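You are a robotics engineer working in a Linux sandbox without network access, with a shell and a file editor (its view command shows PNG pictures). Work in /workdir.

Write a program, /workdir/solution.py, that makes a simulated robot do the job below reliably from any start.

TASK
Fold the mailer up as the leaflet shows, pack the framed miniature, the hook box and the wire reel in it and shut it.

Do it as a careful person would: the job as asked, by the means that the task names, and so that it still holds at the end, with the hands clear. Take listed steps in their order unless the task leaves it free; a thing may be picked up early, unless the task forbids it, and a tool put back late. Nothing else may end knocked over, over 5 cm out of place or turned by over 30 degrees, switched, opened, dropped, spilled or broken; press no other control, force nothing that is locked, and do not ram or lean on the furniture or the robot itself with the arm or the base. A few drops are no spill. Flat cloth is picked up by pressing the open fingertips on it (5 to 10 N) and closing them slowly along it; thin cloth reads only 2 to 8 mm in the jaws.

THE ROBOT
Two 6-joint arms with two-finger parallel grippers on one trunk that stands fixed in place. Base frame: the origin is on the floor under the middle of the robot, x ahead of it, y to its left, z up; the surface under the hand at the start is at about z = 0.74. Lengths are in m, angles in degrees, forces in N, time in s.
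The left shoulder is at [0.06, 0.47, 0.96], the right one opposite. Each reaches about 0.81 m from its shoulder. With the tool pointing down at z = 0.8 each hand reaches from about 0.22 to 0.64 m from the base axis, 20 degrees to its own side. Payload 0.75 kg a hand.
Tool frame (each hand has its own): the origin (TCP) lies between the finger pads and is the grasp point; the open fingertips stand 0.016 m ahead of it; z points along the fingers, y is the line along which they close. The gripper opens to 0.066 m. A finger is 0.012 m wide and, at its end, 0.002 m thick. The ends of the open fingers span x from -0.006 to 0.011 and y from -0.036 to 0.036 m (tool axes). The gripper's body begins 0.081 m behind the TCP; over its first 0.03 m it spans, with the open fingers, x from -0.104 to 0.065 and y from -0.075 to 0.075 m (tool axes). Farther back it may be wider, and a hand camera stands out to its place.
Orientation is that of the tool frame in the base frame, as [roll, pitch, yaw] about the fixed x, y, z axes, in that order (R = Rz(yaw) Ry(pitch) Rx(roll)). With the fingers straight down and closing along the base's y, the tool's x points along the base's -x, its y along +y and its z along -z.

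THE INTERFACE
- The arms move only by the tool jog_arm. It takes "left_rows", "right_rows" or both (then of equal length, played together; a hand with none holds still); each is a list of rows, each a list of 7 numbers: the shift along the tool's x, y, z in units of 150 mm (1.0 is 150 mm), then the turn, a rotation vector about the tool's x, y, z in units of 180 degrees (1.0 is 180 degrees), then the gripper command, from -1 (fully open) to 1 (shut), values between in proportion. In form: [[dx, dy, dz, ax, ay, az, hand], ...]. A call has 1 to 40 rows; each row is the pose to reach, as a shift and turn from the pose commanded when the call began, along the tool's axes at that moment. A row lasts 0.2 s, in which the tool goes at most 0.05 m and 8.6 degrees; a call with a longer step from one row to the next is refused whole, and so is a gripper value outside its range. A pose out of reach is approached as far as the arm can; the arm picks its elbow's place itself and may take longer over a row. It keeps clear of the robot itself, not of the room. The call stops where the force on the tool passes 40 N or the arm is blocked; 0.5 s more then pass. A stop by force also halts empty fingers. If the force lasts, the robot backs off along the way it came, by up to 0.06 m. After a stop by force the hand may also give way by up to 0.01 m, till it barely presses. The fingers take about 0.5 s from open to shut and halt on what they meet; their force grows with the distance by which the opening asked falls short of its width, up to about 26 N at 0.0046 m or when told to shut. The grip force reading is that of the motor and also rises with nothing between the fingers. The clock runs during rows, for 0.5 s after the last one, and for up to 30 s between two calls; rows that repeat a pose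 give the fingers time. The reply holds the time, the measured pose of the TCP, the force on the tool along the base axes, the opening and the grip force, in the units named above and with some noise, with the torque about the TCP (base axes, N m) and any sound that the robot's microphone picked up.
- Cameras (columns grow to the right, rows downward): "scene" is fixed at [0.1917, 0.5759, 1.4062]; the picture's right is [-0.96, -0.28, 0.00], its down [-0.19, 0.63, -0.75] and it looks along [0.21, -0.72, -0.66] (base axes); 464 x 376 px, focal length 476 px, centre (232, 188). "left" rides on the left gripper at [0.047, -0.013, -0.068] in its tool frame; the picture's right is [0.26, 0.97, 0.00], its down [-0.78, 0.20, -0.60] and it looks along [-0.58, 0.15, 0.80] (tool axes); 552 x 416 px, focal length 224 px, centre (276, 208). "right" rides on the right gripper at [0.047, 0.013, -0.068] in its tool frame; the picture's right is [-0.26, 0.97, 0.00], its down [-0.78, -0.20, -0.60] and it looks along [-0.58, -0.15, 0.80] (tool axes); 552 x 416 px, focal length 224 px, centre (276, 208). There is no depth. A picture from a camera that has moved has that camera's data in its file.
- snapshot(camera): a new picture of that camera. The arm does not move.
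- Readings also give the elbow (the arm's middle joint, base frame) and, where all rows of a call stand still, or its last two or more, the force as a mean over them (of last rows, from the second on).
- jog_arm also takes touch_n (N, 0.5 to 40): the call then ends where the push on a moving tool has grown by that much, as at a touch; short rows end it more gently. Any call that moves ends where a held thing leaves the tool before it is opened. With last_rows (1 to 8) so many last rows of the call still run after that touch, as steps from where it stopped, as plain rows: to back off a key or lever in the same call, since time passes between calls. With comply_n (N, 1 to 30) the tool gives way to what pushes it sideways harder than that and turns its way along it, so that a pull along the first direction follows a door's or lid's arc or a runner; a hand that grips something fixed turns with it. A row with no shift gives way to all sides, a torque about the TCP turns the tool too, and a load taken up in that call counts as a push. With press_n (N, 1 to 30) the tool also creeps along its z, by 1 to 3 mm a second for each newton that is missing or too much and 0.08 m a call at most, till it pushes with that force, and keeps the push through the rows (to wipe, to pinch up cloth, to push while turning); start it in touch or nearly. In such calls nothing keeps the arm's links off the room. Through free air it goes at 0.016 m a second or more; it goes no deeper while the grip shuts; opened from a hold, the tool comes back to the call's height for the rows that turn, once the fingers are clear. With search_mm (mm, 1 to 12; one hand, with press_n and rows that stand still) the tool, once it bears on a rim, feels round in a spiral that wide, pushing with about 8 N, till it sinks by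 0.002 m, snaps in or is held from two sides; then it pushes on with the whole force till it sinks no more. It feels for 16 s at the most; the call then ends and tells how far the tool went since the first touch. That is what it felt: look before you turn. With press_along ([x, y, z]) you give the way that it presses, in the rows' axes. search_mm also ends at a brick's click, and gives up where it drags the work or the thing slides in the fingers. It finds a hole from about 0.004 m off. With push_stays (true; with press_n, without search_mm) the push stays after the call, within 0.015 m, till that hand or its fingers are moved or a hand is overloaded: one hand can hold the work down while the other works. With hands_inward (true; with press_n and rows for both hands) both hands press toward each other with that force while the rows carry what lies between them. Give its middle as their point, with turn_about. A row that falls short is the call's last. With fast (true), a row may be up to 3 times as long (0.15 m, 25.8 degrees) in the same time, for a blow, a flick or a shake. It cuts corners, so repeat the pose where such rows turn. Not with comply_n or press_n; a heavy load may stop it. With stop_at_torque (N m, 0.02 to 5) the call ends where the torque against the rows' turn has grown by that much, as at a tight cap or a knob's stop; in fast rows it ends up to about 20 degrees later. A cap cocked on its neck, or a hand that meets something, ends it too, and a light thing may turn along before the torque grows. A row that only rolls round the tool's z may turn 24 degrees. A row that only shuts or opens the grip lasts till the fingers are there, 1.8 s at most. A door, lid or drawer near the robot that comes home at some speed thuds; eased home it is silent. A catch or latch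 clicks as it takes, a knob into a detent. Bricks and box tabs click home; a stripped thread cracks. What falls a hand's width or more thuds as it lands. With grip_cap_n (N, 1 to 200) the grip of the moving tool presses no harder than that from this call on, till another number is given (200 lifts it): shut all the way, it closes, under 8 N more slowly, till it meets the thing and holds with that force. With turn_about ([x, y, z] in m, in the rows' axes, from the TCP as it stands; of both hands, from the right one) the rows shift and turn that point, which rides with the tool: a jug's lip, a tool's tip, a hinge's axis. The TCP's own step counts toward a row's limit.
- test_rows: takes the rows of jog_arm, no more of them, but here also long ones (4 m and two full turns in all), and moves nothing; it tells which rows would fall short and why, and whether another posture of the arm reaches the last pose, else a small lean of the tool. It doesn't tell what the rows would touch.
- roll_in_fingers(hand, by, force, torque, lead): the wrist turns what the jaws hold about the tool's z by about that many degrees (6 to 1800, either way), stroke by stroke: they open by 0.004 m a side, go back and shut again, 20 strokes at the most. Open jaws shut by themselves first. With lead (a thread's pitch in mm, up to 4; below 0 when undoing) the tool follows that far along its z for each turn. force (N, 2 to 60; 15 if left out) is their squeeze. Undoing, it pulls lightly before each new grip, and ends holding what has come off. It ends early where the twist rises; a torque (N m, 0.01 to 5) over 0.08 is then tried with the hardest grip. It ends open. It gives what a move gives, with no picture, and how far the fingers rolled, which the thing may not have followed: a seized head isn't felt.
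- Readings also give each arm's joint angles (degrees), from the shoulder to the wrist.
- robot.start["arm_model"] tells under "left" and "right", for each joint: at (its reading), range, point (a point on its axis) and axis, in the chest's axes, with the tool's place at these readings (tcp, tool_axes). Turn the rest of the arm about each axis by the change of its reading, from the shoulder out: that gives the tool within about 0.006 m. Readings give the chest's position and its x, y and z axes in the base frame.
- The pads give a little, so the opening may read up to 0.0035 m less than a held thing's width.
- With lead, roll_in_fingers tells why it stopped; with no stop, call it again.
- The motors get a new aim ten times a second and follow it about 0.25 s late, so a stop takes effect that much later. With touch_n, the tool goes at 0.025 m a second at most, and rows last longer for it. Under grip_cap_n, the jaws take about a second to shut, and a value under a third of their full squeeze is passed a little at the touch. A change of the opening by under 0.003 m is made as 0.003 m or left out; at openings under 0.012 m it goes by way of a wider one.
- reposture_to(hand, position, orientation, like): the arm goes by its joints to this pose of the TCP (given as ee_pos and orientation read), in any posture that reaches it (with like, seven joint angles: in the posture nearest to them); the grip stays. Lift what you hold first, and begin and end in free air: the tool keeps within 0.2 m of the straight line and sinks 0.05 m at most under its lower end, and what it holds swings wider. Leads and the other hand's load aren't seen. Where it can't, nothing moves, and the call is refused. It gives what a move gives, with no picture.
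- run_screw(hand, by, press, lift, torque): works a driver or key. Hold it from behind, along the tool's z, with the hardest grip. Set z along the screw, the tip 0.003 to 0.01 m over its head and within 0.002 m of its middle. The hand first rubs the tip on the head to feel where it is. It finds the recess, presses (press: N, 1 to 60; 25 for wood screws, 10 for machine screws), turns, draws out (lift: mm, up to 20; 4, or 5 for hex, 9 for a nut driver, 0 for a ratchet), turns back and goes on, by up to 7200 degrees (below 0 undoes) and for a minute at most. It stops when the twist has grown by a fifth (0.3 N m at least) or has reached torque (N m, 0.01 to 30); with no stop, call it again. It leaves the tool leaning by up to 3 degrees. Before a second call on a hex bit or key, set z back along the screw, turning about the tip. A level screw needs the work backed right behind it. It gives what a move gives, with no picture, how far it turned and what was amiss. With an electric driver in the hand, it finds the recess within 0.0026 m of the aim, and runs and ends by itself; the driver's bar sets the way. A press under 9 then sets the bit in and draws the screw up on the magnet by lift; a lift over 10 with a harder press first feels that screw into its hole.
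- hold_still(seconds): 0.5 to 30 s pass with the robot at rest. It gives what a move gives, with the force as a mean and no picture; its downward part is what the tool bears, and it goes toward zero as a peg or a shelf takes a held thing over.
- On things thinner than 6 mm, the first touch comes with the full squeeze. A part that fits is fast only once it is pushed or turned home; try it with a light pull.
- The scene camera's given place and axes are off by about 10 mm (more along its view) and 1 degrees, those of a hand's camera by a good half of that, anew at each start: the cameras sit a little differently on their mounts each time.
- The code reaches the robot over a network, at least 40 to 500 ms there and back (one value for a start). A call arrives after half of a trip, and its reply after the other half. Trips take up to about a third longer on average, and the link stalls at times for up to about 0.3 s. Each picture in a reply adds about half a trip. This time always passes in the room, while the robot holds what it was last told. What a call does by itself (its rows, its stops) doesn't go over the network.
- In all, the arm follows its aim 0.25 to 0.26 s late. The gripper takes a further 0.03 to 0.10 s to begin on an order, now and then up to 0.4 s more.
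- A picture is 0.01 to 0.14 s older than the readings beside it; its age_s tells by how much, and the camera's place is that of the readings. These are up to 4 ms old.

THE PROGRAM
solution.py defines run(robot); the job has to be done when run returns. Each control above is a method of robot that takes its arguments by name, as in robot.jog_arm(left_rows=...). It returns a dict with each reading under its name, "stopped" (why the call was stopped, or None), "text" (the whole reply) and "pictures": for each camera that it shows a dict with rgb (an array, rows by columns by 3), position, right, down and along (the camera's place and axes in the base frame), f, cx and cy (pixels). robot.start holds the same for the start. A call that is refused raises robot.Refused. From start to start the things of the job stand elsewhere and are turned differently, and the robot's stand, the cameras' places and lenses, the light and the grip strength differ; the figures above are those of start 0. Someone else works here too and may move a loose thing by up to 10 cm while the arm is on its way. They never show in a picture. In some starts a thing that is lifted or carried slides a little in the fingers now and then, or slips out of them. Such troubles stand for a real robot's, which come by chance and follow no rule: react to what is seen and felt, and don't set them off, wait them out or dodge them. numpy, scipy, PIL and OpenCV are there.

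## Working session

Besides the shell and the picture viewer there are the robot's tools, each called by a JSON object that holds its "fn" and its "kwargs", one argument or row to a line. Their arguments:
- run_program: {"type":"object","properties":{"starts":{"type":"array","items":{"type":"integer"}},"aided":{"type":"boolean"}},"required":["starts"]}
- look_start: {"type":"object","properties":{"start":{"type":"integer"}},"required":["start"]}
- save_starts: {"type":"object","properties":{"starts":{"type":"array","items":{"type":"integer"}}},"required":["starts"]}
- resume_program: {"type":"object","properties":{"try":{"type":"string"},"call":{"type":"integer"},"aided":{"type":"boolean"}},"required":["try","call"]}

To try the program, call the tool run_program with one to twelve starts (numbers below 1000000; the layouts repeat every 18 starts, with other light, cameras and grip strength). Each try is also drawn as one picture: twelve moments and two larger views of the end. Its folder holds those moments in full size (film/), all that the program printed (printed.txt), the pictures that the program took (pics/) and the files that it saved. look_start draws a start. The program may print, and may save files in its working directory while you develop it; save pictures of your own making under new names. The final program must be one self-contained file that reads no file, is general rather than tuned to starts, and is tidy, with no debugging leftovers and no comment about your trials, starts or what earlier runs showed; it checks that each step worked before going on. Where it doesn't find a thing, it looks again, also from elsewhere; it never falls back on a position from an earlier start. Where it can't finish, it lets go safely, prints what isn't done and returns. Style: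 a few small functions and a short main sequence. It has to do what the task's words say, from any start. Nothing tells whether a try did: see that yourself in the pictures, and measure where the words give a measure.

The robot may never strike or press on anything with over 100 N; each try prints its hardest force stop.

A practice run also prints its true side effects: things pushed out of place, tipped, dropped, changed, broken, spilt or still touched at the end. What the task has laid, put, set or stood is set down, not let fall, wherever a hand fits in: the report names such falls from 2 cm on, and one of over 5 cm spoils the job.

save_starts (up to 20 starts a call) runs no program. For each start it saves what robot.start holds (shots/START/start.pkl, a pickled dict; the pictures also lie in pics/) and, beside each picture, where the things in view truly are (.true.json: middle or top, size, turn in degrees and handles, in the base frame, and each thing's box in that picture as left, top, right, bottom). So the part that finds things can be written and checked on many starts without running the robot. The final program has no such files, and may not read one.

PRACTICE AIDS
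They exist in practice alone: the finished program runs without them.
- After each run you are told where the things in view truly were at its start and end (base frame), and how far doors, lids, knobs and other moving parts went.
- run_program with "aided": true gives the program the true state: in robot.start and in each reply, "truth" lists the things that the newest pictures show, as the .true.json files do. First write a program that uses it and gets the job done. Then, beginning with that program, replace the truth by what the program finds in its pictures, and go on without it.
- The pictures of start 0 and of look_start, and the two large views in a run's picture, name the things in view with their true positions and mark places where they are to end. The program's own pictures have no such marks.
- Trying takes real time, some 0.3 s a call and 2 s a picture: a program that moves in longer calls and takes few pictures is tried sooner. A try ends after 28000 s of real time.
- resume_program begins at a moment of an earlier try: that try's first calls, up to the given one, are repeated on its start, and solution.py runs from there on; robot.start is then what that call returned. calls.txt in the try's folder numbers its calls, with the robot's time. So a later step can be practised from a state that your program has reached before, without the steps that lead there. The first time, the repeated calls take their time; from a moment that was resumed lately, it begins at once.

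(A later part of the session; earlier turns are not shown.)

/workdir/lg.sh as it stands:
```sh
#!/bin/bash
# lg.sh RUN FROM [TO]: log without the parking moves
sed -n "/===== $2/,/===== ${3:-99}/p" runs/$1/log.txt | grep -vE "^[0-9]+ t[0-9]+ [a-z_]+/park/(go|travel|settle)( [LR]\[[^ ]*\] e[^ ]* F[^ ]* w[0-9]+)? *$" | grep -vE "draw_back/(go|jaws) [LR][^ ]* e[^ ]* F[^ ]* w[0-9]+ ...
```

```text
truly, at the end (base frame, m): mailer middle [0.374, -0.011, 0.741], turned -89.0 degrees; framed miniature middle [0.378, 0.024, 0.751], turned 1.0 degrees; mailer inside top [0.378, -0.011, 0.743], turned -89.0 degrees; hook box middle [0.407, -0.047, 0.751], turned -90.0 degrees; wire reel middle [0.359, -0.05, 0.751], turned 88.0 degrees; mailer right wall top middle [0.375, -0.111, 0.805], turned to 79.1 degrees (shut 90.0, open 0.0); mailer left wall top middle [0.372, 0.089, 0.805], turned to 79.0 degrees (shut 90.0, open 0.0); mailer right outer wall middle [0.375, -0.115, 0.773], turned to 89.7 degrees (shut 90.0, open 0.0); mailer left outer wall middle [0.372, 0.092, 0.773], turned to 89.7 degrees (shut 90.0, open 0.0); mailer right inner wall middle [0.375, -0.108, 0.775], turned to 100.1 degrees (shut 90.0, open 0.0); mailer right lid wing middle [0.376, -0.1, 0.779], turned to 98.1 degrees (shut 90.0, open 0.0); mailer left inner wall middle [0.372, 0.085, 0.775], turned to 100.2 degrees (shut 90.0, open 0.0); mailer lid middle [0.374, -0.011, 0.802], turned to 91.3 degrees (shut 90.0, open 0.0); mailer front wall middle [0.319, -0.012, 0.773], turned to 89.3 degrees (shut 90.0, open 0.0); mailer tuck flap middle [0.322, -0.012, 0.772], turned to 88.3 degrees (shut 90.0, open 0.0); mailer back wall middle [0.427, -0.011, 0.773], turned to 91.0 degrees (shut 90.0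, open 0.0)
truly, parts that move: mailer front wall turns from 90 (shut) to 0 (open) degrees: 0 at the start, 0 to 143 on the way, 89.3 at the end; mailer left front ear turns from 90 (shut) to 0 (open) degrees: -0 at the start, -17.9 to 151.8 on the way, 89.5 at the end; mailer left outer wall turns from 90 (shut) to 0 (open) degrees: -0 at the start, -0.1 to 90.4 on the way, 89.7 at the end; mailer right back ear turns from 90 (shut) to 0 (open) degrees: 0 at the start, 0 to 160.3 on the way, 89.5 at the end; mailer left wall top turns from 90 (shut) to 0 (open) degrees: 0 at the start, -0.1 to 87.6 on the way, 79 at the end; mailer right inner wall turns from 90 (shut) to 0 (open) degrees: 0 at the start, 0 to 106.7 on the way, 100.1 at the end; mailer right wall top turns from 90 (shut) to 0 (open) degrees: 0 at the start, -0.1 to 87.4 on the way, 79.1 at the end; mailer right front ear turns from 90 (shut) to 0 (open) degrees: -0 at the start, -17.9 to 150.5 on the way, 89.5 at the end
the right arm does not reach
the right arm does not reach

start 15: the program ran to its end; ended at 1780 s after 909 calls; force stops 2, the hardest at 40 N; side effects: none; picture: runs/064_start15/film.png
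truly, at the start (base frame, m): mailer middle [0.335, -0.147, 0.741], turned -87.0 degrees; framed miniature middle [0.483, 0.092, 0.748], turned -121.0 degrees; mailer inside top [0.339, -0.147, 0.743], turned -87.0 degrees; hook box middle [0.387, -0.427, 0.748], turned 168.0 degrees; wire reel middle [0.491, -0.365, 0.748], turned -72.0 degrees; mailer left outer wall middle [0.329, -0.012, 0.741], turned to -0.0 degrees (shut 90.0, open 0.0); mailer left wall top middle [0.327, 0.022, 0.741], turned to 0.0 degrees (shut 90.0, open 0.0); mailer left front ear middle [0.245, -0.028, 0.741], turned to -0.0 degrees (shut 90.0, open 0.0); mailer left inner wall middle [0.325, 0.057, 0.741], turned to 0.0 degrees (shut 90.0, open 0.0); mailer right wall top middle [0.343, -0.317, 0.741], turned to 0.0 degrees (shut 90.0, open 0.0); mailer left back ear middle [0.413, -0.02, 0.741], turned to 0.0 degrees (shut 90.0, open 0.0); mailer right inner wall middle [0.345, -0.351, 0.741], turned to 0.0 degrees (shut 90.0, open 0.0); mailer right outer wall middle [0.341, -0.282, 0.741], turned to -0.0 degrees (shut 90.0, open 0.0); mailer right front ear middle [0.257, -0.275, 0.741], turned to -0.0 degrees (shut 90.0, open 0.0); mailer front wall middle [0.25, -0.151, 0.741], turned to 0.0 degrees (shut 90.0, open 0.0); mailer right back ear middle [0.425, -0.267, 0.741], turned to 0.0 degrees (shut 90.0, open 0.0)
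truly, at the end (base frame, m): mailer middle [0.373, -0.015, 0.741], turned -92.0 degrees; framed miniature middle [0.374, 0.018, 0.751], turned -4.0 degrees; mailer inside top [0.377, -0.015, 0.743], turned -92.0 degrees; hook box middle [0.403, -0.05, 0.751], turned -93.0 degrees; wire reel middle [0.358, -0.054, 0.751], turned -55.0 degrees; mailer right wall top middle [0.369, -0.115, 0.805], turned to 78.7 degrees (shut 90.0, open 0.0); mailer left wall top middle [0.377, 0.085, 0.805], turned to 78.6 degrees (shut 90.0, open 0.0); mailer right outer wall middle [0.369, -0.119, 0.773], turned to 89.7 degrees (shut 90.0, open 0.0); mailer left outer wall middle [0.377, 0.088, 0.773], turned to 89.7 degrees (shut 90.0, open 0.0); mailer right inner wall middle [0.37, -0.112, 0.775], turned to 100.5 degrees (shut 90.0, open 0.0); mailer right lid wing middle [0.371, -0.102, 0.78], turned to 102.1 degrees (shut 90.0, open 0.0); mailer left inner wall middle [0.377, 0.081, 0.775], turned to 100.7 degrees (shut 90.0, open 0.0); mailer left lid wing middle [0.378, 0.074, 0.779], turned to 97.1 degrees (shut 90.0, open 0.0); mailer right back ear middle [0.399, -0.116, 0.771], turned to 89.5 degrees (shut 90.0, open 0.0); mailer lid middle [0.374, -0.015, 0.802], turned to 91.3 degrees (shut 90.0, open 0.0); mailer front wall middle [0.319, -0.013, 0.773], turned to 89.3 degrees (shut 90.0, open 0.0)
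truly, parts that move: mailer left outer wall turns from 90 (shut) to 0 (open) degrees: -0 at the start, -0.1 to 90.5 on the way, 89.7 at the end; mailer left wall top turns from 90 (shut) to 0 (open) degrees: 0 at the start, -0.5 to 83.3 on the way, 78.6 at the end; mailer left front ear turns from 90 (shut) to 0 (open) degrees: -0 at the start, -13 to 146.1 on the way, 89.5 at the end; mailer left inner wall turns from 90 (shut) to 0 (open) degrees: 0 at the start, -0.4 to 112.6 on the way, 100.7 at the end; mailer right wall top turns from 90 (shut) to 0 (open) degrees: 0 at the start, -0.2 to 84.8 on the way, 78.7 at the end; mailer left back ear turns from 90 (shut) to 0 (open) degrees: 0 at the start, 0 to 156.9 on the way, 89.5 at the end; mailer right inner wall turns from 90 (shut) to 0 (open) degrees: 0 at the start, -0.2 to 108.1 on the way, 100.5 at the end; mailer right outer wall turns from 90 (shut) to 0 (open) degrees: -0 at the start, -0.1 to 90.9 on the way, 89.7 at the end
the left arm was stopped: stopped in row 3 (right hand): the force on the tool passed its limit at 40 N (the readings are from after the stop); the commanded pose is now the measured one
the left arm was stopped: stopped in row 3 (right hand): the force on the tool passed its limit at 40 N (the readings are from after the stop); the commanded pose is now the measured one
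4 TROUBLE the left inner wall panel is not bent far enough
the hook box is not in the fingers

start 17: the program ran to its end; ended at 1643 s after 814 calls; force stops 0; side effects: none; picture: runs/064_start17/film.png
truly, at the start (base frame, m): mailer middle [0.344, -0.122, 0.741], turned -89.0 degrees; framed miniature middle [0.445, 0.293, 0.748], turned 122.0 degrees; mailer inside top [0.348, -0.122, 0.743], turned -89.0 degrees; hook box middle [0.68, -0.395, 0.748], turned -20.0 degrees; wire reel middle [0.645, -0.297, 0.748], turned -63.0 degrees; mailer right inner wall middle [0.346, -0.326, 0.741], turned to 0.0 degrees (shut 90.0, open 0.0); mailer right wall top middle [0.346, -0.292, 0.741], turned to 0.0 degrees (shut 90.0, open 0.0); mailer left wall top middle [0.343, 0.048, 0.741], turned to 0.0 degrees (shut 90.0, open 0.0); mailer right outer wall middle [0.345, -0.257, 0.741], turned to -0.0 degrees (shut 90.0, open 0.0); mailer left outer wall middle [0.343, 0.013, 0.741], turned to -0.0 degrees (shut 90.0, open 0.0); mailer left inner wall middle [0.342, 0.082, 0.741], turned to 0.0 degrees (shut 90.0, open 0.0); mailer right back ear middle [0.429, -0.245, 0.741], turned to 0.0 degrees (shut 90.0, open 0.0); mailer left back ear middle [0.427, 0.002, 0.741], turned to 0.0 degrees (shut 90.0, open 0.0); mailer left front ear middle [0.259, 0.001, 0.741], turned to -0.0 degrees (shut 90.0, open 0.0); mailer right lid wing middle [0.515, -0.236, 0.741], turned to 0.0 degrees (shut 90.0, open 0.0); mailer left lid wing middle [0.513, -0.005, 0.741], turned to 0.0 degrees (shut 90.0, open 0.0)
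truly, at the end (base frame, m): mailer middle [0.371, -0.013, 0.741], turned -92.0 degrees; framed miniature middle [0.373, 0.021, 0.751], turned -2.0 degrees; mailer inside top [0.375, -0.013, 0.743], turned -92.0 degrees; hook box middle [0.399, -0.05, 0.751], turned 88.0 degrees; wire reel middle [0.356, -0.053, 0.751], turned -124.0 degrees; mailer left wall top middle [0.375, 0.088, 0.805], turned to 79.0 degrees (shut 90.0, open 0.0); mailer right wall top middle [0.367, -0.113, 0.805], turned to 83.2 degrees (shut 90.0, open 0.0); mailer left outer wall middle [0.375, 0.091, 0.773], turned to 89.7 degrees (shut 90.0, open 0.0); mailer right outer wall middle [0.367, -0.116, 0.773], turned to 89.6 degrees (shut 90.0, open 0.0); mailer left inner wall middle [0.375, 0.084, 0.775], turned to 100.2 degrees (shut 90.0, open 0.0); mailer left lid wing middle [0.376, 0.077, 0.779], turned to 96.0 degrees (shut 90.0, open 0.0); mailer right inner wall middle [0.368, -0.109, 0.774], turned to 96.1 degrees (shut 90.0, open 0.0); mailer right lid wing middle [0.369, -0.102, 0.779], turned to 96.2 degrees (shut 90.0, open 0.0); mailer right back ear middle [0.397, -0.114, 0.771], turned to 89.5 degrees (shut 90.0, open 0.0); mailer lid middle [0.372, -0.013, 0.802], turned to 91.3 degrees (shut 90.0, open 0.0); mailer front wall middle [0.317, -0.011, 0.773], turned to 89.3 degrees (shut 90.0, open 0.0)
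truly, parts that move: mailer right inner wall turns from 90 (shut) to 0 (open) degrees: 0 at the start, 0 to 100.4 on the way, 96.1 at the end; mailer right wall top turns from 90 (shut) to 0 (open) degrees: 0 at the start, -0.1 to 99.2 on the way, 83.2 at the end; mailer left wall top turns from 90 (shut) to 0 (open) degrees: 0 at the start, 0 to 82.8 on the way, 79 at the end; mailer right outer wall turns from 90 (shut) to 0 (open) degrees: -0 at the start, -0.1 to 90.4 on the way, 89.6 at the end; mailer left outer wall turns from 90 (shut) to 0 (open) degrees: -0 at the start, -0.1 to 91 on the way, 89.7 at the end; mailer left inner wall turns from 90 (shut) to 0 (open) degrees: 0 at the start, 0 to 111.2 on the way, 100.2 at the end; mailer right back ear turns from 90 (shut) to 0 (open) degrees: 0 at the start, 0 to 153.2 on the way, 89.5 at the end; mailer left back ear turns from 90 (shut) to 0 (open) degrees: 0 at the start, 0 to 159.7 on the way, 89.5 at the end

start 36: the program ran to its end; ended at 1990 s after 970 calls; force stops 2, the hardest at 40 N; side effects: none; picture: runs/064_start36/film.png
truly, at the start (base frame, m): mailer middle [0.347, -0.091, 0.741], turned -91.0 degrees; framed miniature middle [0.506, 0.205, 0.748], turned 32.0 degrees; mailer inside top [0.351, -0.091, 0.743], turned -91.0 degrees; hook box middle [0.554, -0.313, 0.748], turned -148.0 degrees; wire reel middle [0.465, -0.297, 0.748], turned 95.0 degrees; mailer left front ear middle [0.265, 0.035, 0.741], turned to -0.0 degrees (shut 90.0, open 0.0); mailer left outer wall middle [0.35, 0.044, 0.741], turned to -0.0 degrees (shut 90.0, open 0.0); mailer left wall top middle [0.35, 0.079, 0.741], turned to 0.0 degrees (shut 90.0, open 0.0); mailer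 left inner wall middle [0.351, 0.113, 0.741], turned to 0.0 degrees (shut 90.0, open 0.0); mailer right inner wall middle [0.342, -0.295, 0.741], turned to 0.0 degrees (shut 90.0, open 0.0); mailer front wall middle [0.261, -0.089, 0.741], turned to 0.0 degrees (shut 90.0, open 0.0); mailer left back ear middle [0.433, 0.031, 0.741], turned to 0.0 degrees (shut 90.0, open 0.0); mailer right wall top middle [0.343, -0.261, 0.741], turned to 0.0 degrees (shut 90.0, open 0.0); mailer right back ear middle [0.428, -0.216, 0.741], turned to 0.0 degrees (shut 90.0, open 0.0); mailer right outer wall middle [0.343, -0.226, 0.741], turned to -0.0 degrees (shut 90.0, open 0.0); mailer right lid wing middle [0.514, -0.21, 0.741], turned to 0.0 degrees (shut 90.0, open 0.0)
truly, at the end (base frame, m): mailer middle [0.346, -0.16, 0.741], turned -81.0 degrees; framed miniature middle [0.377, 0.013, 0.748], turned -2.0 degrees; mailer inside top [0.35, -0.16, 0.743], turned -81.0 degrees; hook box middle [0.456, -0.48, 0.748], turned -141.0 degrees; wire reel middle [0.465, -0.297, 0.748], turned 95.0 degrees; mailer right lid wing middle [0.417, -0.266, 0.857], turned to 0.0 degrees (shut 90.0, open 0.0); mailer left lid wing middle [0.383, -0.038, 0.857], turned to -0.4 degrees (shut 90.0, open 0.0); mailer right wall top middle [0.361, -0.259, 0.805], turned to 81.3 degrees (shut 90.0, open 0.0); mailer left wall top middle [0.332, -0.061, 0.805], turned to 82.0 degrees (shut 90.0, open 0.0); mailer left outer wall middle [0.331, -0.058, 0.773], turned to 89.6 degrees (shut 90.0, open 0.0); mailer right outer wall middle [0.362, -0.263, 0.773], turned to 89.6 degrees (shut 90.0, open 0.0); mailer left inner wall middle [0.332, -0.065, 0.774], turned to 97.3 degrees (shut 90.0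, open 0.0); mailer right inner wall middle [0.361, -0.255, 0.775], turned to 98.0 degrees (shut 90.0, open 0.0); mailer left back ear middle [0.362, -0.057, 0.772], turned to 89.5 degrees (shut 90.0, open 0.0); mailer tuck flap middle [0.4, -0.152, 0.937], turned to 0.0 degrees (shut 90.0, open 0.0); mailer lid middle [0.4, -0.152, 0.857], turned to 0.5 degrees (shut 90.0, open 0.0)
truly, parts that move: mailer left front ear turns from 90 (shut) to 0 (open) degrees: -0 at the start, -12 to 151.1 on the way, 89.5 at the end; mailer left outer wall turns from 90 (shut) to 0 (open) degrees: -0 at the start, -0.1 to 90.8 on the way, 89.6 at the end; mailer left wall top turns from 90 (shut) to 0 (open) degrees: 0 at the start, 0 to 89 on the way, 82 at the end; mailer left inner wall turns from 90 (shut) to 0 (open) degrees: 0 at the start, 0 to 107.5 on the way, 97.3 at the end; mailer right inner wall turns from 90 (shut) to 0 (open) degrees: 0 at the start, -0.1 to 105.4 on the way, 98 at the end; mailer front wall turns from 90 (shut) to 0 (open) degrees: 0 at the start, 0 to 140.7 on the way, 89.4 at the end; mailer left back ear turns from 90 (shut) to 0 (open) degrees: 0 at the start, 0 to 160.6 on the way, 89.5 at the end; mailer right wall top turns from 90 (shut) to 0 (open) degrees: 0 at the start, -0.1 to 95.3 on the way, 81.3 at the end
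the left arm was stopped: stopped in row 4 (right hand): the force on the tool passed its limit at 40 N (the readings are from after the stop); the commanded pose is now the measured one
the left arm was stopped: stopped in row 3 (right hand): the force on the tool passed its limit at 40 N (the readings are from after the stop); the commanded pose is now the measured one
2 TROUBLE the left back ear panel is not bent far enough
the left arm does not reach
the left arm does not reach
the left arm does not reach
the left arm does not reach
the left arm does not reach
8 TROUBLE the hook box cannot be picked up
8 TROUBLE the hook box cannot be picked up
8 TROUBLE the hook box cannot be picked up
```

```bash
cd /workdir; ls; wc -l src/*.py; W=220 ./lg.sh 064_start8 4 6 | cut -c1-260 | tail -80
```

```text
an1.py
an2.py
an3.py
an4.py
an5.py
an6.py
an7.py
build.sh
cal.pkl
cal.py
calib0.py
calib1.py
calib2.py
calib3.py
chk.py
clr.py
clr2.py
dry.py
e1.py
e10.py
e11.py
e12.py
e13.py
e14.py
e15.py
e16.py
e17.py
e18.py
e19.py
e2.py
e20.py
e21.py
e3.py
e4.py
e5.py
e6.py
e7.py
e8.py
e9.py
ed.py
fake.py
feas.py
kin.py
lg.sh
lib0.py
lib1.py
lib2.py
lk.py
mk.sh
model.py
mont.py
off.py
ops.py
pics
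plot.py
res.sh
runs
shots
solution.py
src
src_058
src_059
st.py
start0
t1.py
t2.py
t3.py
t4.py
t5.py
t6.py
t7.py
t8.py
t9.py
th.py
tips.py
v
vis.py
x1.py
  118 src/dev.py
  357 src/p1.py
  419 src/p2.py
  378 src/p3.py
  372 src/p4.py
   45 src/stub.py
 1689 total
# ===== 4 raise the front wall
250 more_views/snap 
# look err [-1.8 -0.3 -0.4] 
252 press/go L[27,29,14] e[-1,1,-1] F[1,-1,2] w0 
253 press/go L[26,29,3] e[-2,1,0] F[0,1,22] w0 
255 more_views/snap 
# look err [-0.5 -0.9  0. ] 
257 fold_front_wall/go R[-83,-64,15] e[-1,-2,-4] F[0,-1,2] w66 
258 over_bend/go R[-11,-58,34] e[-6,4,6] F[-9,-8,12] w15 Lfe=-9 front=140 Rfe=-9
259 over_bend/wait L[25,29,3] e[-2,1,0] F[0,1,21] w0 R[-9,-58,32] e[-4,4,4] F[-8,-6,9] w15 Lfe=-18 front=143 Rfe=-18
260 over_bend/go R[-44,-62,53] e[0,0,-1] F[-2,-5,1] w50 Lfe=-6 front=84 Rfe=-6
264 more_views/snap 
# look err [ 0.1 -1.1  0. ] front 106/84 
266 more_views/snap 
# look err [ 0.2 -1.1 -0. ] front 107/84 
268 lift_flap/go R[-1,-212,11] e[1,-4,-3] F[-1,-1,2] w66 
269 lift_flap/go R[-1,-206,5] e[1,-4,0] F[-4,-9,5] w66 
270 lift_flap/go R[-3,-204,5] e[-1,-3,0] F[0,1,16] w66 
271 lift_flap/go R[-3,-200,6] e[-1,2,0] F[-2,-10,3] w66 
272 lift_flap/go R[-2,-200,6] e[0,2,1] F[-2,-9,-2] w66 
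273 lift_flap/go R[-2,-174,56] e[0,-8,-5] F[-6,-11,8] w66 Ri=41 Rt=14
274 lift_flap/wait L[25,30,3] e[-2,1,0] F[1,1,22] w0 Ri=45 Rt=11
275 lift_flap/go R[-2,-213,21] e[0,0,-1] F[0,0,2] w66 Ri=20 Rt=3
279 more_views/snap 
# look err [ 0.1 -0.3  0.1] front 107/84 
283 more_views/snap 
# look err [ 0.3 -0.2  0.1] 
285 press/go R[-1,-26,14] e[-1,-1,-1] F[0,0,2] w0 
286 press/go R[0,-24,3] e[0,1,0] F[3,4,17] w0 
288 more_views/snap 
# look err [-0.5 -0.6  0.1] front 107/84 
290 lift_flap/go L[-2,210,13] e[0,2,-1] F[0,-1,2] w66 
291 lift_flap/go L[-2,206,5] e[0,4,0] F[-4,12,12] w66 
292 lift_flap/go L[-2,204,5] e[0,3,0] F[2,2,18] w66 
293 lift_flap/go L[-2,201,5] e[0,0,0] F[-3,9,1] w66 
294 lift_flap/go L[-2,201,6] e[0,-1,1] F[0,8,-2] w66 
295 lift_flap/go L[-2,178,54] e[0,12,-6] F[-6,13,8] w66 Lt=16 Li=35
296 lift_flap/wait R[0,-24,3] e[0,0,0] F[2,1,19] w0 Lt=13 Li=39
297 lift_flap/go L[-3,213,22] e[-1,0,0] F[0,0,1] w66 Lt=4 Li=16
301 more_views/snap 
# look err [-0.9 -0.7 -0.1] front 107/84 
# state Lbe=92 Lt=4 back=46 Li=16 Lfe=-6 front=84 Ri=20 Rt=3 Rbe=89 Rfe=-6 spot [372.2 -20.2  -1.2] cpu 1
# ===== 5 fold the front ears
305 more_views/snap 
# look err [-0.8 -0.6 -0.1] 
307 pinch/go L[-42,55,38] e[0,2,-2] F[-2,2,2] w37 back=44 front=77
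308 pinch/jaws L[-43,55,36] e[-1,3,-4] F[-2,2,1] w10 
309 pinch/jaws L[-43,55,36] e[-1,3,-4] F[-3,4,2] w0 
# PRINT 5 TROUBLE no card between the fingers
320 more_views/snap 
# look err [-1.2 -0.2 -0.1] 
322 pinch/go L[-42,56,37] e[0,3,-3] F[-1,1,1] w37 
323 pinch/jaws L[-42,54,37] e[1,1,-3] F[1,0,1] w10 
324 pinch/jaws L[-42,54,37] e[1,1,-3] F[1,0,1] w0 
# PRINT 5 TROUBLE no card between the fingers
335 more_views/snap 
# look err [-0.9 -0.3  0. ] 
337 pinch/go L[-43,54,40] e[-1,2,0] F[1,1,2] w37 front=75
338 pinch/jaws L[-43,53,40] e[-1,1,0] F[2,0,2] w10 
339 pinch/jaws L[-45,53,38] e[-3,1,-2] F[1,0,1] w0 
# PRINT 5 TROUBLE no card between the fingers
```

```bash
cd /workdir; cat src/p1.py
```

```text
"""Fold a roll-end mailer, pack three things in it and shut it.

Unless said otherwise, lengths are in mm and angles in degrees, in the mailer's frame: the origin lies on
the table under the middle of its base, x points toward the lid, y to the left and z up.
"""
from collections import namedtuple
from contextlib import contextmanager
from functools import cached_property
from itertools import chain

import cv2
import numpy as np
from scipy.spatial.transform import Rotation

X, Y, Z = np.eye(3)
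TABLE, TABLE_FRONT = 740.0, 260
CARD = 3.0
WORK_SPOT = (365, -15, 0)  # x, y and yaw in the base frame at which both arms reach all of the mailer


class Trouble(Exception):
    """A step did not work."""


# ---------------------------------------------------------------- geometry

def vec(*values):
    return np.array(values, float)


def unit(v):
    return np.asarray(v, float) / np.linalg.norm(v)


def rot(axis, angle):
    return cv2.Rodrigues(unit(axis) * np.radians(angle))[0]


def polar(radius, angle):
    return radius * vec(np.cos(np.radians(angle)), np.sin(np.radians(angle)))


def placed(spot):
    """Axes and origin, in the base frame, of a frame that lies on the table at (x, y, yaw)."""
    return rot(Z, spot[2]), vec(spot[0], spot[1], TABLE)


# ---------------------------------------------------------------- the blank

Panel = namedtuple('Panel', 'parent pivot axis outline')
SIDE_NAME = {1: 'left', -1: 'right'}
BASE_X, EAR_Y, WALL_Y, LID_Y = 54.0, 100.0, 99.7, 92.0
LID_HINGE, LID_LENGTH, WALL_HEIGHT = vec(54, 0, 65.1), 104.4, 66.0


def make_panels():
    """Each panel of the flat blank with its parent, its hinge and its outline (anticlockwise)."""
    def both(half):
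        return half + [(x, -y) for x, y in half[::-1]]

    ear = [(56, 100), (56, 144), (60, 148), (100, 148), (113, 124), (114.5, 100)]
    wing = [(118, 92), (122, 105), (130, 117), (145, 132), (165, 146), (196, 146), (214, 92)]
    table = {'base': (None, (0, 0), (0, 1), both([(-54, 103.2), (54, 103.2)])),
             'front': ('base', (-54, 0), (0, 1), both([(-116.5, 100), (-54, 100)])),
             'back': ('base', (54, 0), (0, -1), both([(54, 100), (117.6, 100)])),
             'lid': ('back', (117.6, 0), (0, -1), both([(117.6, 92), (222, 92)])),
             'tuck': ('lid', (222, 0), (0, -1), both([(222, 89), (261, 89), (270, 86.6), (276.6, 80), (279, 71)]))}
    for s, side in SIDE_NAME.items():
        for name, parent, y, points in (
                ('outer wall', 'base', 103.2, [(-54.5, 103.2), (-54.5, 166.3), (54.5, 166.3), (54.5, 103.2)]),
                ('wall top', side + ' outer wall', 166.3, [(-51, 166.3), (-51, 173.2), (51, 173.2), (51, 166.3)]),
                ('inner wall', side + ' wall top', 173.2, [(-51, 173.2), (-48, 234), (48, 234), (51, 173.2)]),
                ('front ear', 'front', 100, [(-x, y) for x, y in ear]),
                ('back ear', 'back', 100, ear),
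                ('wing', 'lid', 92, wing)):
            table[f'{side} {name}'] = (parent, (0, s * y), (s, 0), [(x, s * y) for x, y in points])
    panels = {}
    for name, (parent, pivot, axis, points) in table.items():
        q = np.array(points, 'f4')
        q = q if cv2.contourArea(q, True) > 0 else q[::-1]
        panels[name] = Panel(parent, vec(*pivot, 0), vec(*axis, 0), np.c_[q, np.zeros(len(q))])
    return panels


PANELS = make_panels()


def panel_frames(angles):
    """For each panel, the turn and shift that take it from the flat blank to its place."""
    frames = {None: (np.eye(3), Z * CARD / 2)}
    for name, panel in PANELS.items():
        turn, (R, t) = rot(panel.axis, angles.get(name, 0.0)), frames[panel.parent]
        frames[name] = R @ turn, t + R @ (panel.pivot - turn @ panel.pivot)
    del frames[None]
    return frames


# ---------------------------------------------------------------- the arms

UPPER, FORE, HAND, KINK = 305.9, 300.0, 199.7, np.radians(11.31)
TIP = vec(3, 0, 16)
OPEN = 66.0
DOWN = np.diag([-1.0, 1, -1])
GIVE = np.radians([0.6, 0.2, 0.27, 0.9, 0.55, 1.0]) / 1000
# How much is unknown: joint offsets, bend for each N m, shoulder shift, camera shift and turn, edge blur.
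ARM_SPREAD = np.r_[0.7, 1, 1, 3, 3, 3, [0.6] * 6, 0.5, 0.5, 1.5, [6] * 3, [0.6] * 3, 0.5]
Way = namedtuple('Way', 'p R gap force', defaults=(None, None, (0, 0, 0)))


def about_y(a):
    return np.array([[np.cos(a), 0, np.sin(a)], [0, 1, 0], [-np.sin(a), 0, np.cos(a)]])


def about_z(a):
    return np.array([[np.cos(a), -np.sin(a), 0], [np.sin(a), np.cos(a), 0], [0, 0, 1]])


def links(q):
    """Points (from the shoulder) and axes of the six joints, and the tool's axes, at joint angles in radians."""
    waist = about_z(q[0])
    fore = waist @ about_y(q[1] + q[2])
    rolled = fore @ about_z(q[3])
    tool = rolled @ about_y(q[4]) @ about_z(q[5])
    elbow = UPPER * (waist @ about_y(q[1] + KINK))[:, 2]
    wrist = elbow + FORE * fore[:, 2]
    points = np.array([0 * Z, 0 * Z, elbow, wrist, wrist, wrist])
    return points, np.array([Z, waist[:, 1], waist[:, 1], fore[:, 2], rolled[:, 1], tool[:, 2]]), tool


def forward(side, q):
    points, _, tool = links(q)
    return vec(60, 470 * side, 960) + points[3] + HAND * tool[:, 2], tool


def inverse(side, p, R):
    w = p - HAND * R[:, 2] - vec(60, 470 * side, 960)
    d = min(np.linalg.norm(w), UPPER + FORE - 0.001)
    waist, slope = np.arctan2(w[1], w[0]), np.arctan2(np.hypot(w[0], w[1]), w[2])
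    upper = slope - np.arccos((UPPER ** 2 + d * d - FORE ** 2) / (2 * UPPER * d)) - KINK
    fore = slope + np.arccos((FORE ** 2 + d * d - UPPER ** 2) / (2 * FORE * d))
    M = (about_z(waist) @ about_y(fore)).T @ R
    return vec(waist, upper, fore - upper, np.arctan2(M[1, 2], M[0, 2]), np.arccos(np.clip(M[2, 2], -1, 1)),
               np.arctan2(M[2, 1], -M[2, 0]))


def loads(q):
    """Torque of the arm's weight on each joint, in N m."""
    points, axes, tool = links(q)
    elbow, wrist = points[2:4]
    mass = vec(0.79, 0.73, 0.115, 0.6)
    middles = np.array([0.68 * elbow, elbow + 190 * axes[3], wrist + 47 * axes[5], wrist + tool @ vec(-20, 0, 105)])
    moments = np.array([mass[k:] @ (middles[k:] - point) for k, point in zip((0, 0, 1, 2, 2, 3), points)])
    return 0.00981 * (moments[:, 0] * axes[:, 1] - moments[:, 1] * axes[:, 0])


def joint_room(q):
    """How far the joints are from their limits and from a straight wrist."""
    q = np.degrees(q)
    return min(70 - q[1], q[2] - 10, 126 - q[4], q[4] - 3, 175 - abs(q[3]), 175 - abs(q[5]))


def fractions(n, ease):
    """Shares of a way in n steps; easing out keeps the soft joints from swinging past its end."""
    return np.r_[1:n, n - vec(0.45, 0.15, 0) if ease else n] / n


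def camera_pose(picture):
    axes = np.c_[picture['right'], picture['down'], picture['along']]
    return 1000 * vec(*picture['position']), Rotation.from_matrix(axes).as_matrix()


class Arm:
    """Moves the point between the fingertips, allowing for the joints' offsets, sag, friction and give."""

    def __init__(self, job, side):
        self.job, self.side, self.name = job, side, SIDE_NAME[side]
        self.read(job.robot.start)
        (p, R), (eye, axes) = self.seen, camera_pose(job.robot.start['pictures'][self.name])
        self.mount = R.T @ (eye - p), R.T @ axes
        self.calibrate(0 * ARM_SPREAD)
        self.rebase()
        self.goal, self.gap, self.push = self.q, OPEN, np.zeros(3)

    def calibrate(self, values):
        offset, bend, self.shift, lens_shift, lens_turn, self.blur = np.split(values, [6, 12, 15, 18, 21])
        self.offset, self.bend = np.radians([offset, bend])
        self.lens = self.mount[0] + lens_shift, cv2.Rodrigues(np.radians(lens_turn))[0] @ self.mount[1]

    def read(self, reply):
        self.seen = (1000 * vec(*reply[self.name + '_ee_pos']),
                     Rotation.from_euler('xyz', reply[self.name + '_orientation'], degrees=True).as_matrix())
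        self.q = inverse(self.side, *self.seen)
        self.width = 1000 * reply[self.name + '_width']
        self.force = vec(*reply[self.name + '_ft_force'])

    def rebase(self):
        """Take it that the arm is told to stay where it is."""
        self.aim, self.way = self.q, np.zeros(6)
        self.told = self.order(self.q)

    def order(self, q):
        """The pose to ask for so that the joints come to rest at q."""
        torque = loads(q)
        sag = vec(0, 0.2, -0.25, 0, -0.05, 0) + torque * [0, 0.129, 0.245, 0.7, 0.45, 0]
        friction = vec(0.28, 0.11, 0.3, 0.15, 0.17, 0.27) + abs(torque) * [0, 0.09, 0.065, 0, 0, 0]
        return forward(self.side, q + np.radians(self.way * friction - sag))

    def pose(self, q=None):
        """Where the fingertips are at these joint readings."""
        q = self.q if q is None else q
        p, R = forward(self.side, q + self.offset + self.bend * loads(q))
        return self.in_frame(p + R @ TIP - self.shift, R)

    def joints(self, p, R, force=(0, 0, 0)):
        """Joint readings at which the fingertips are at p and push with that force."""
        axes, origin = placed(self.job.spot)
        q = inverse(self.side, axes @ (p - R @ TIP) + origin + self.shift, axes @ R)
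        points, joint_axes, tool = links(q)
        levers = np.cross(joint_axes, points[3] + tool @ (TIP + HAND * Z) - points)
        return q - self.offset - self.bend * loads(q) + GIVE * (levers @ axes @ force)

    def hand(self, tilt=0, lean=0, spin=0):
        """Fingers down and closing along y, then spun, with the wrist tilted to its own side and leant to the front."""
        return rot(Y, -lean) @ rot(X, -self.side * tilt) @ DOWN @ rot(Z, spin)

    def lean_to_reach(self, p, tilt, least=0, spin=0):
        """The least lean with which the arm reaches p with ease."""
        leans = range(least, 31, 2)
        return next((k for k in leans if self.joints(p, self.hand(tilt, k, spin))[1] < np.radians(63)), leans[-1])

    def go(self, *ways, step=25):
        """Straight lines through the waypoints; a waypoint keeps the last turn and gap unless it gives new ones."""
        last, rows = Way(*self.pose(self.goal), self.gap, self.push), []
        for count, way in enumerate((Way(*way) for way in ways), 1):
            way = Way(vec(*way.p), last.R if way.R is None else way.R, last.gap if way.gap is None else way.gap,
                      vec(*way.force))
            turn = cv2.Rodrigues(last.R.T @ way.R)[0].ravel()
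            n = int(max((np.linalg.norm(way.p - last.p) + 40 * np.linalg.norm(turn)) / step,
                        np.linalg.norm(way.force - last.force) / 3, np.degrees(np.linalg.norm(turn)) / 6) - 0.001) + 1
            for t in fractions(n, count == len(ways) and np.linalg.norm(way.p - last.p) > 9 * n):
                rows.append((self.joints(last.p + t * (way.p - last.p), last.R @ cv2.Rodrigues(t * turn)[0],
                                         last.force + t * (way.force - last.force)), way.gap))
            last = way
        self.goal, self.gap, self.push = self.joints(last.p, last.R), last.gap, last.force
        self.play(rows)

    def travel(self, p, R, gap=None):
        """Through free air, by the joints."""
        start, self.goal = self.aim, self.joints(vec(*p), R)
        self.gap, self.push = self.gap if gap is None else gap, np.zeros(3)
        path = [forward(self.side, start + (self.goal - start) * t) for t in np.linspace(0, 1, 11)]
        worst = max(max(np.linalg.norm(b[0] - a[0]) / 28, np.linalg.norm(b[1] - a[1]) / 0.15) for a, b in zip(path, path[1:]))
        n = int(10 * worst) + 1
        self.play([(start + (self.goal - start) * t, self.gap) for t in fractions(n, True)])

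    def jaws(self, gap):
        self.gap = gap
        self.play([(self.aim, gap)])

    def play(self, rows):
        """Send rows of joint angles and gaps; carry on where the robot only stops because card gave way in the jaws."""
        while rows:
            before, (p0, R0), coded = (self.aim, self.told), self.told, []
            for q, gap in rows[:40]:
                self.way = np.clip(self.way + (q - self.aim) / np.radians(0.04), -1, 1)
                self.aim, self.told = q, self.order(q)
                turn = cv2.Rodrigues(R0.T @ self.told[1])[0].ravel()
                coded.append(np.r_[R0.T @ (self.told[0] - p0) / 150, turn / np.pi, 1 - 2 * gap / OPEN].round(7).tolist())
            try:
                reply = self.job.call('jog_arm', **{self.name + '_rows': coded})
            except self.job.robot.Refused as refusal:
                self.aim, self.told = before
                self.goal = self.aim
                raise Trouble(f'the {self.name} arm refused a move: {refusal}')
            stop = reply['stopped']
            if stop:
                self.job.recover(self)
                if 'left the tool' not in stop:
                    self.goal, self.push = self.q, np.zeros(3)
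                    raise Trouble(f'the {self.name} arm was stopped: {stop}')
                rows = rows[int(stop.split('row ')[1].split()[0]) - 1:]
                continue
            rows = rows[40:]
            if 'out of reach' in reply['text']:
                goal, failed = self.goal, self.push.any() or np.linalg.norm(self.pose()[0] - self.pose(self.aim)[0]) > 10
                self.settle()
                if failed:
                    raise Trouble(f'the {self.name} arm does not reach')
                self.goal = goal

    def settle(self):
        """In free air: make sure of the pose that the robot holds as commanded."""
        self.rebase()
        self.goal, self.push = self.q, np.zeros(3)
        try:
            self.job.call('reposture_to', hand=self.name, position=(self.told[0] / 1000).tolist(),
                          orientation=Rotation.from_matrix(self.told[1]).as_euler('xyz', degrees=True).tolist())
        except self.job.robot.Refused:
            pass

    def in_frame(self, p, R=np.eye(3)):
        """A pose of the base frame in the mailer's frame."""
        axes, origin = placed(self.job.spot)
        return axes.T @ (p - origin), axes.T @ R

    def lag(self):
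        return self.pose()[0] - self.pose(self.goal)[0]

    def draw_back(self, distance=80, gap=None):
        """Let go and back off along the fingers."""
        p, R = self.pose(self.goal)
        self.go((p, R))
        if gap is not None:
            self.jaws(gap)
        self.go((p - distance * R[:, 2], R), step=15)

    def park(self):
        """Up, and out to this arm's own side, where its camera has the mailer in view."""
        p, R = self.pose(self.goal)
        self.go((p, R), (vec(p[0], p[1], max(p[2], 130)), R))
        home = vec(-55, 200 * self.side, 175)
        self.travel(home, self.hand(24, self.lean_to_reach(home, 24, 4)), OPEN)
        if np.linalg.norm(self.lag()) > 3:
            self.settle()


class Job:
    """The robot, and what is known of the mailer."""

    def __init__(self, robot):
        self.robot, self.heard, self.table, self.things, self.packed = robot, '', None, {}, set()
        self.spot, self.angles, self.expected = vec(*WORK_SPOT), dict.fromkeys(PANELS, 0.0), {}
        self.arms = self.left, self.right = Arm(self, 1), Arm(self, -1)
        for arm in self.arms:
            arm.settle()

    def call(self, control, **arguments):
        reply = getattr(self.robot, control)(**arguments)
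        for arm in self.arms:
            arm.read(reply)
        self.heard += ' '.join(line for line in reply['text'].splitlines() if 'heard' in line)
        return reply

    def wait(self, seconds):
        self.call('hold_still', seconds=seconds)

    def other(self, arm):
        return self.left if arm is self.right else self.right

    def recover(self, stopped):
        """A stop takes the push off both arms: give it back to the one that holds the work."""
        for arm in self.arms:
            arm.rebase()
        holder = self.other(stopped)
        if holder.push.any():
            force, holder.push = holder.push, np.zeros(3)
            holder.go((*holder.pose(holder.goal), None, force))
```

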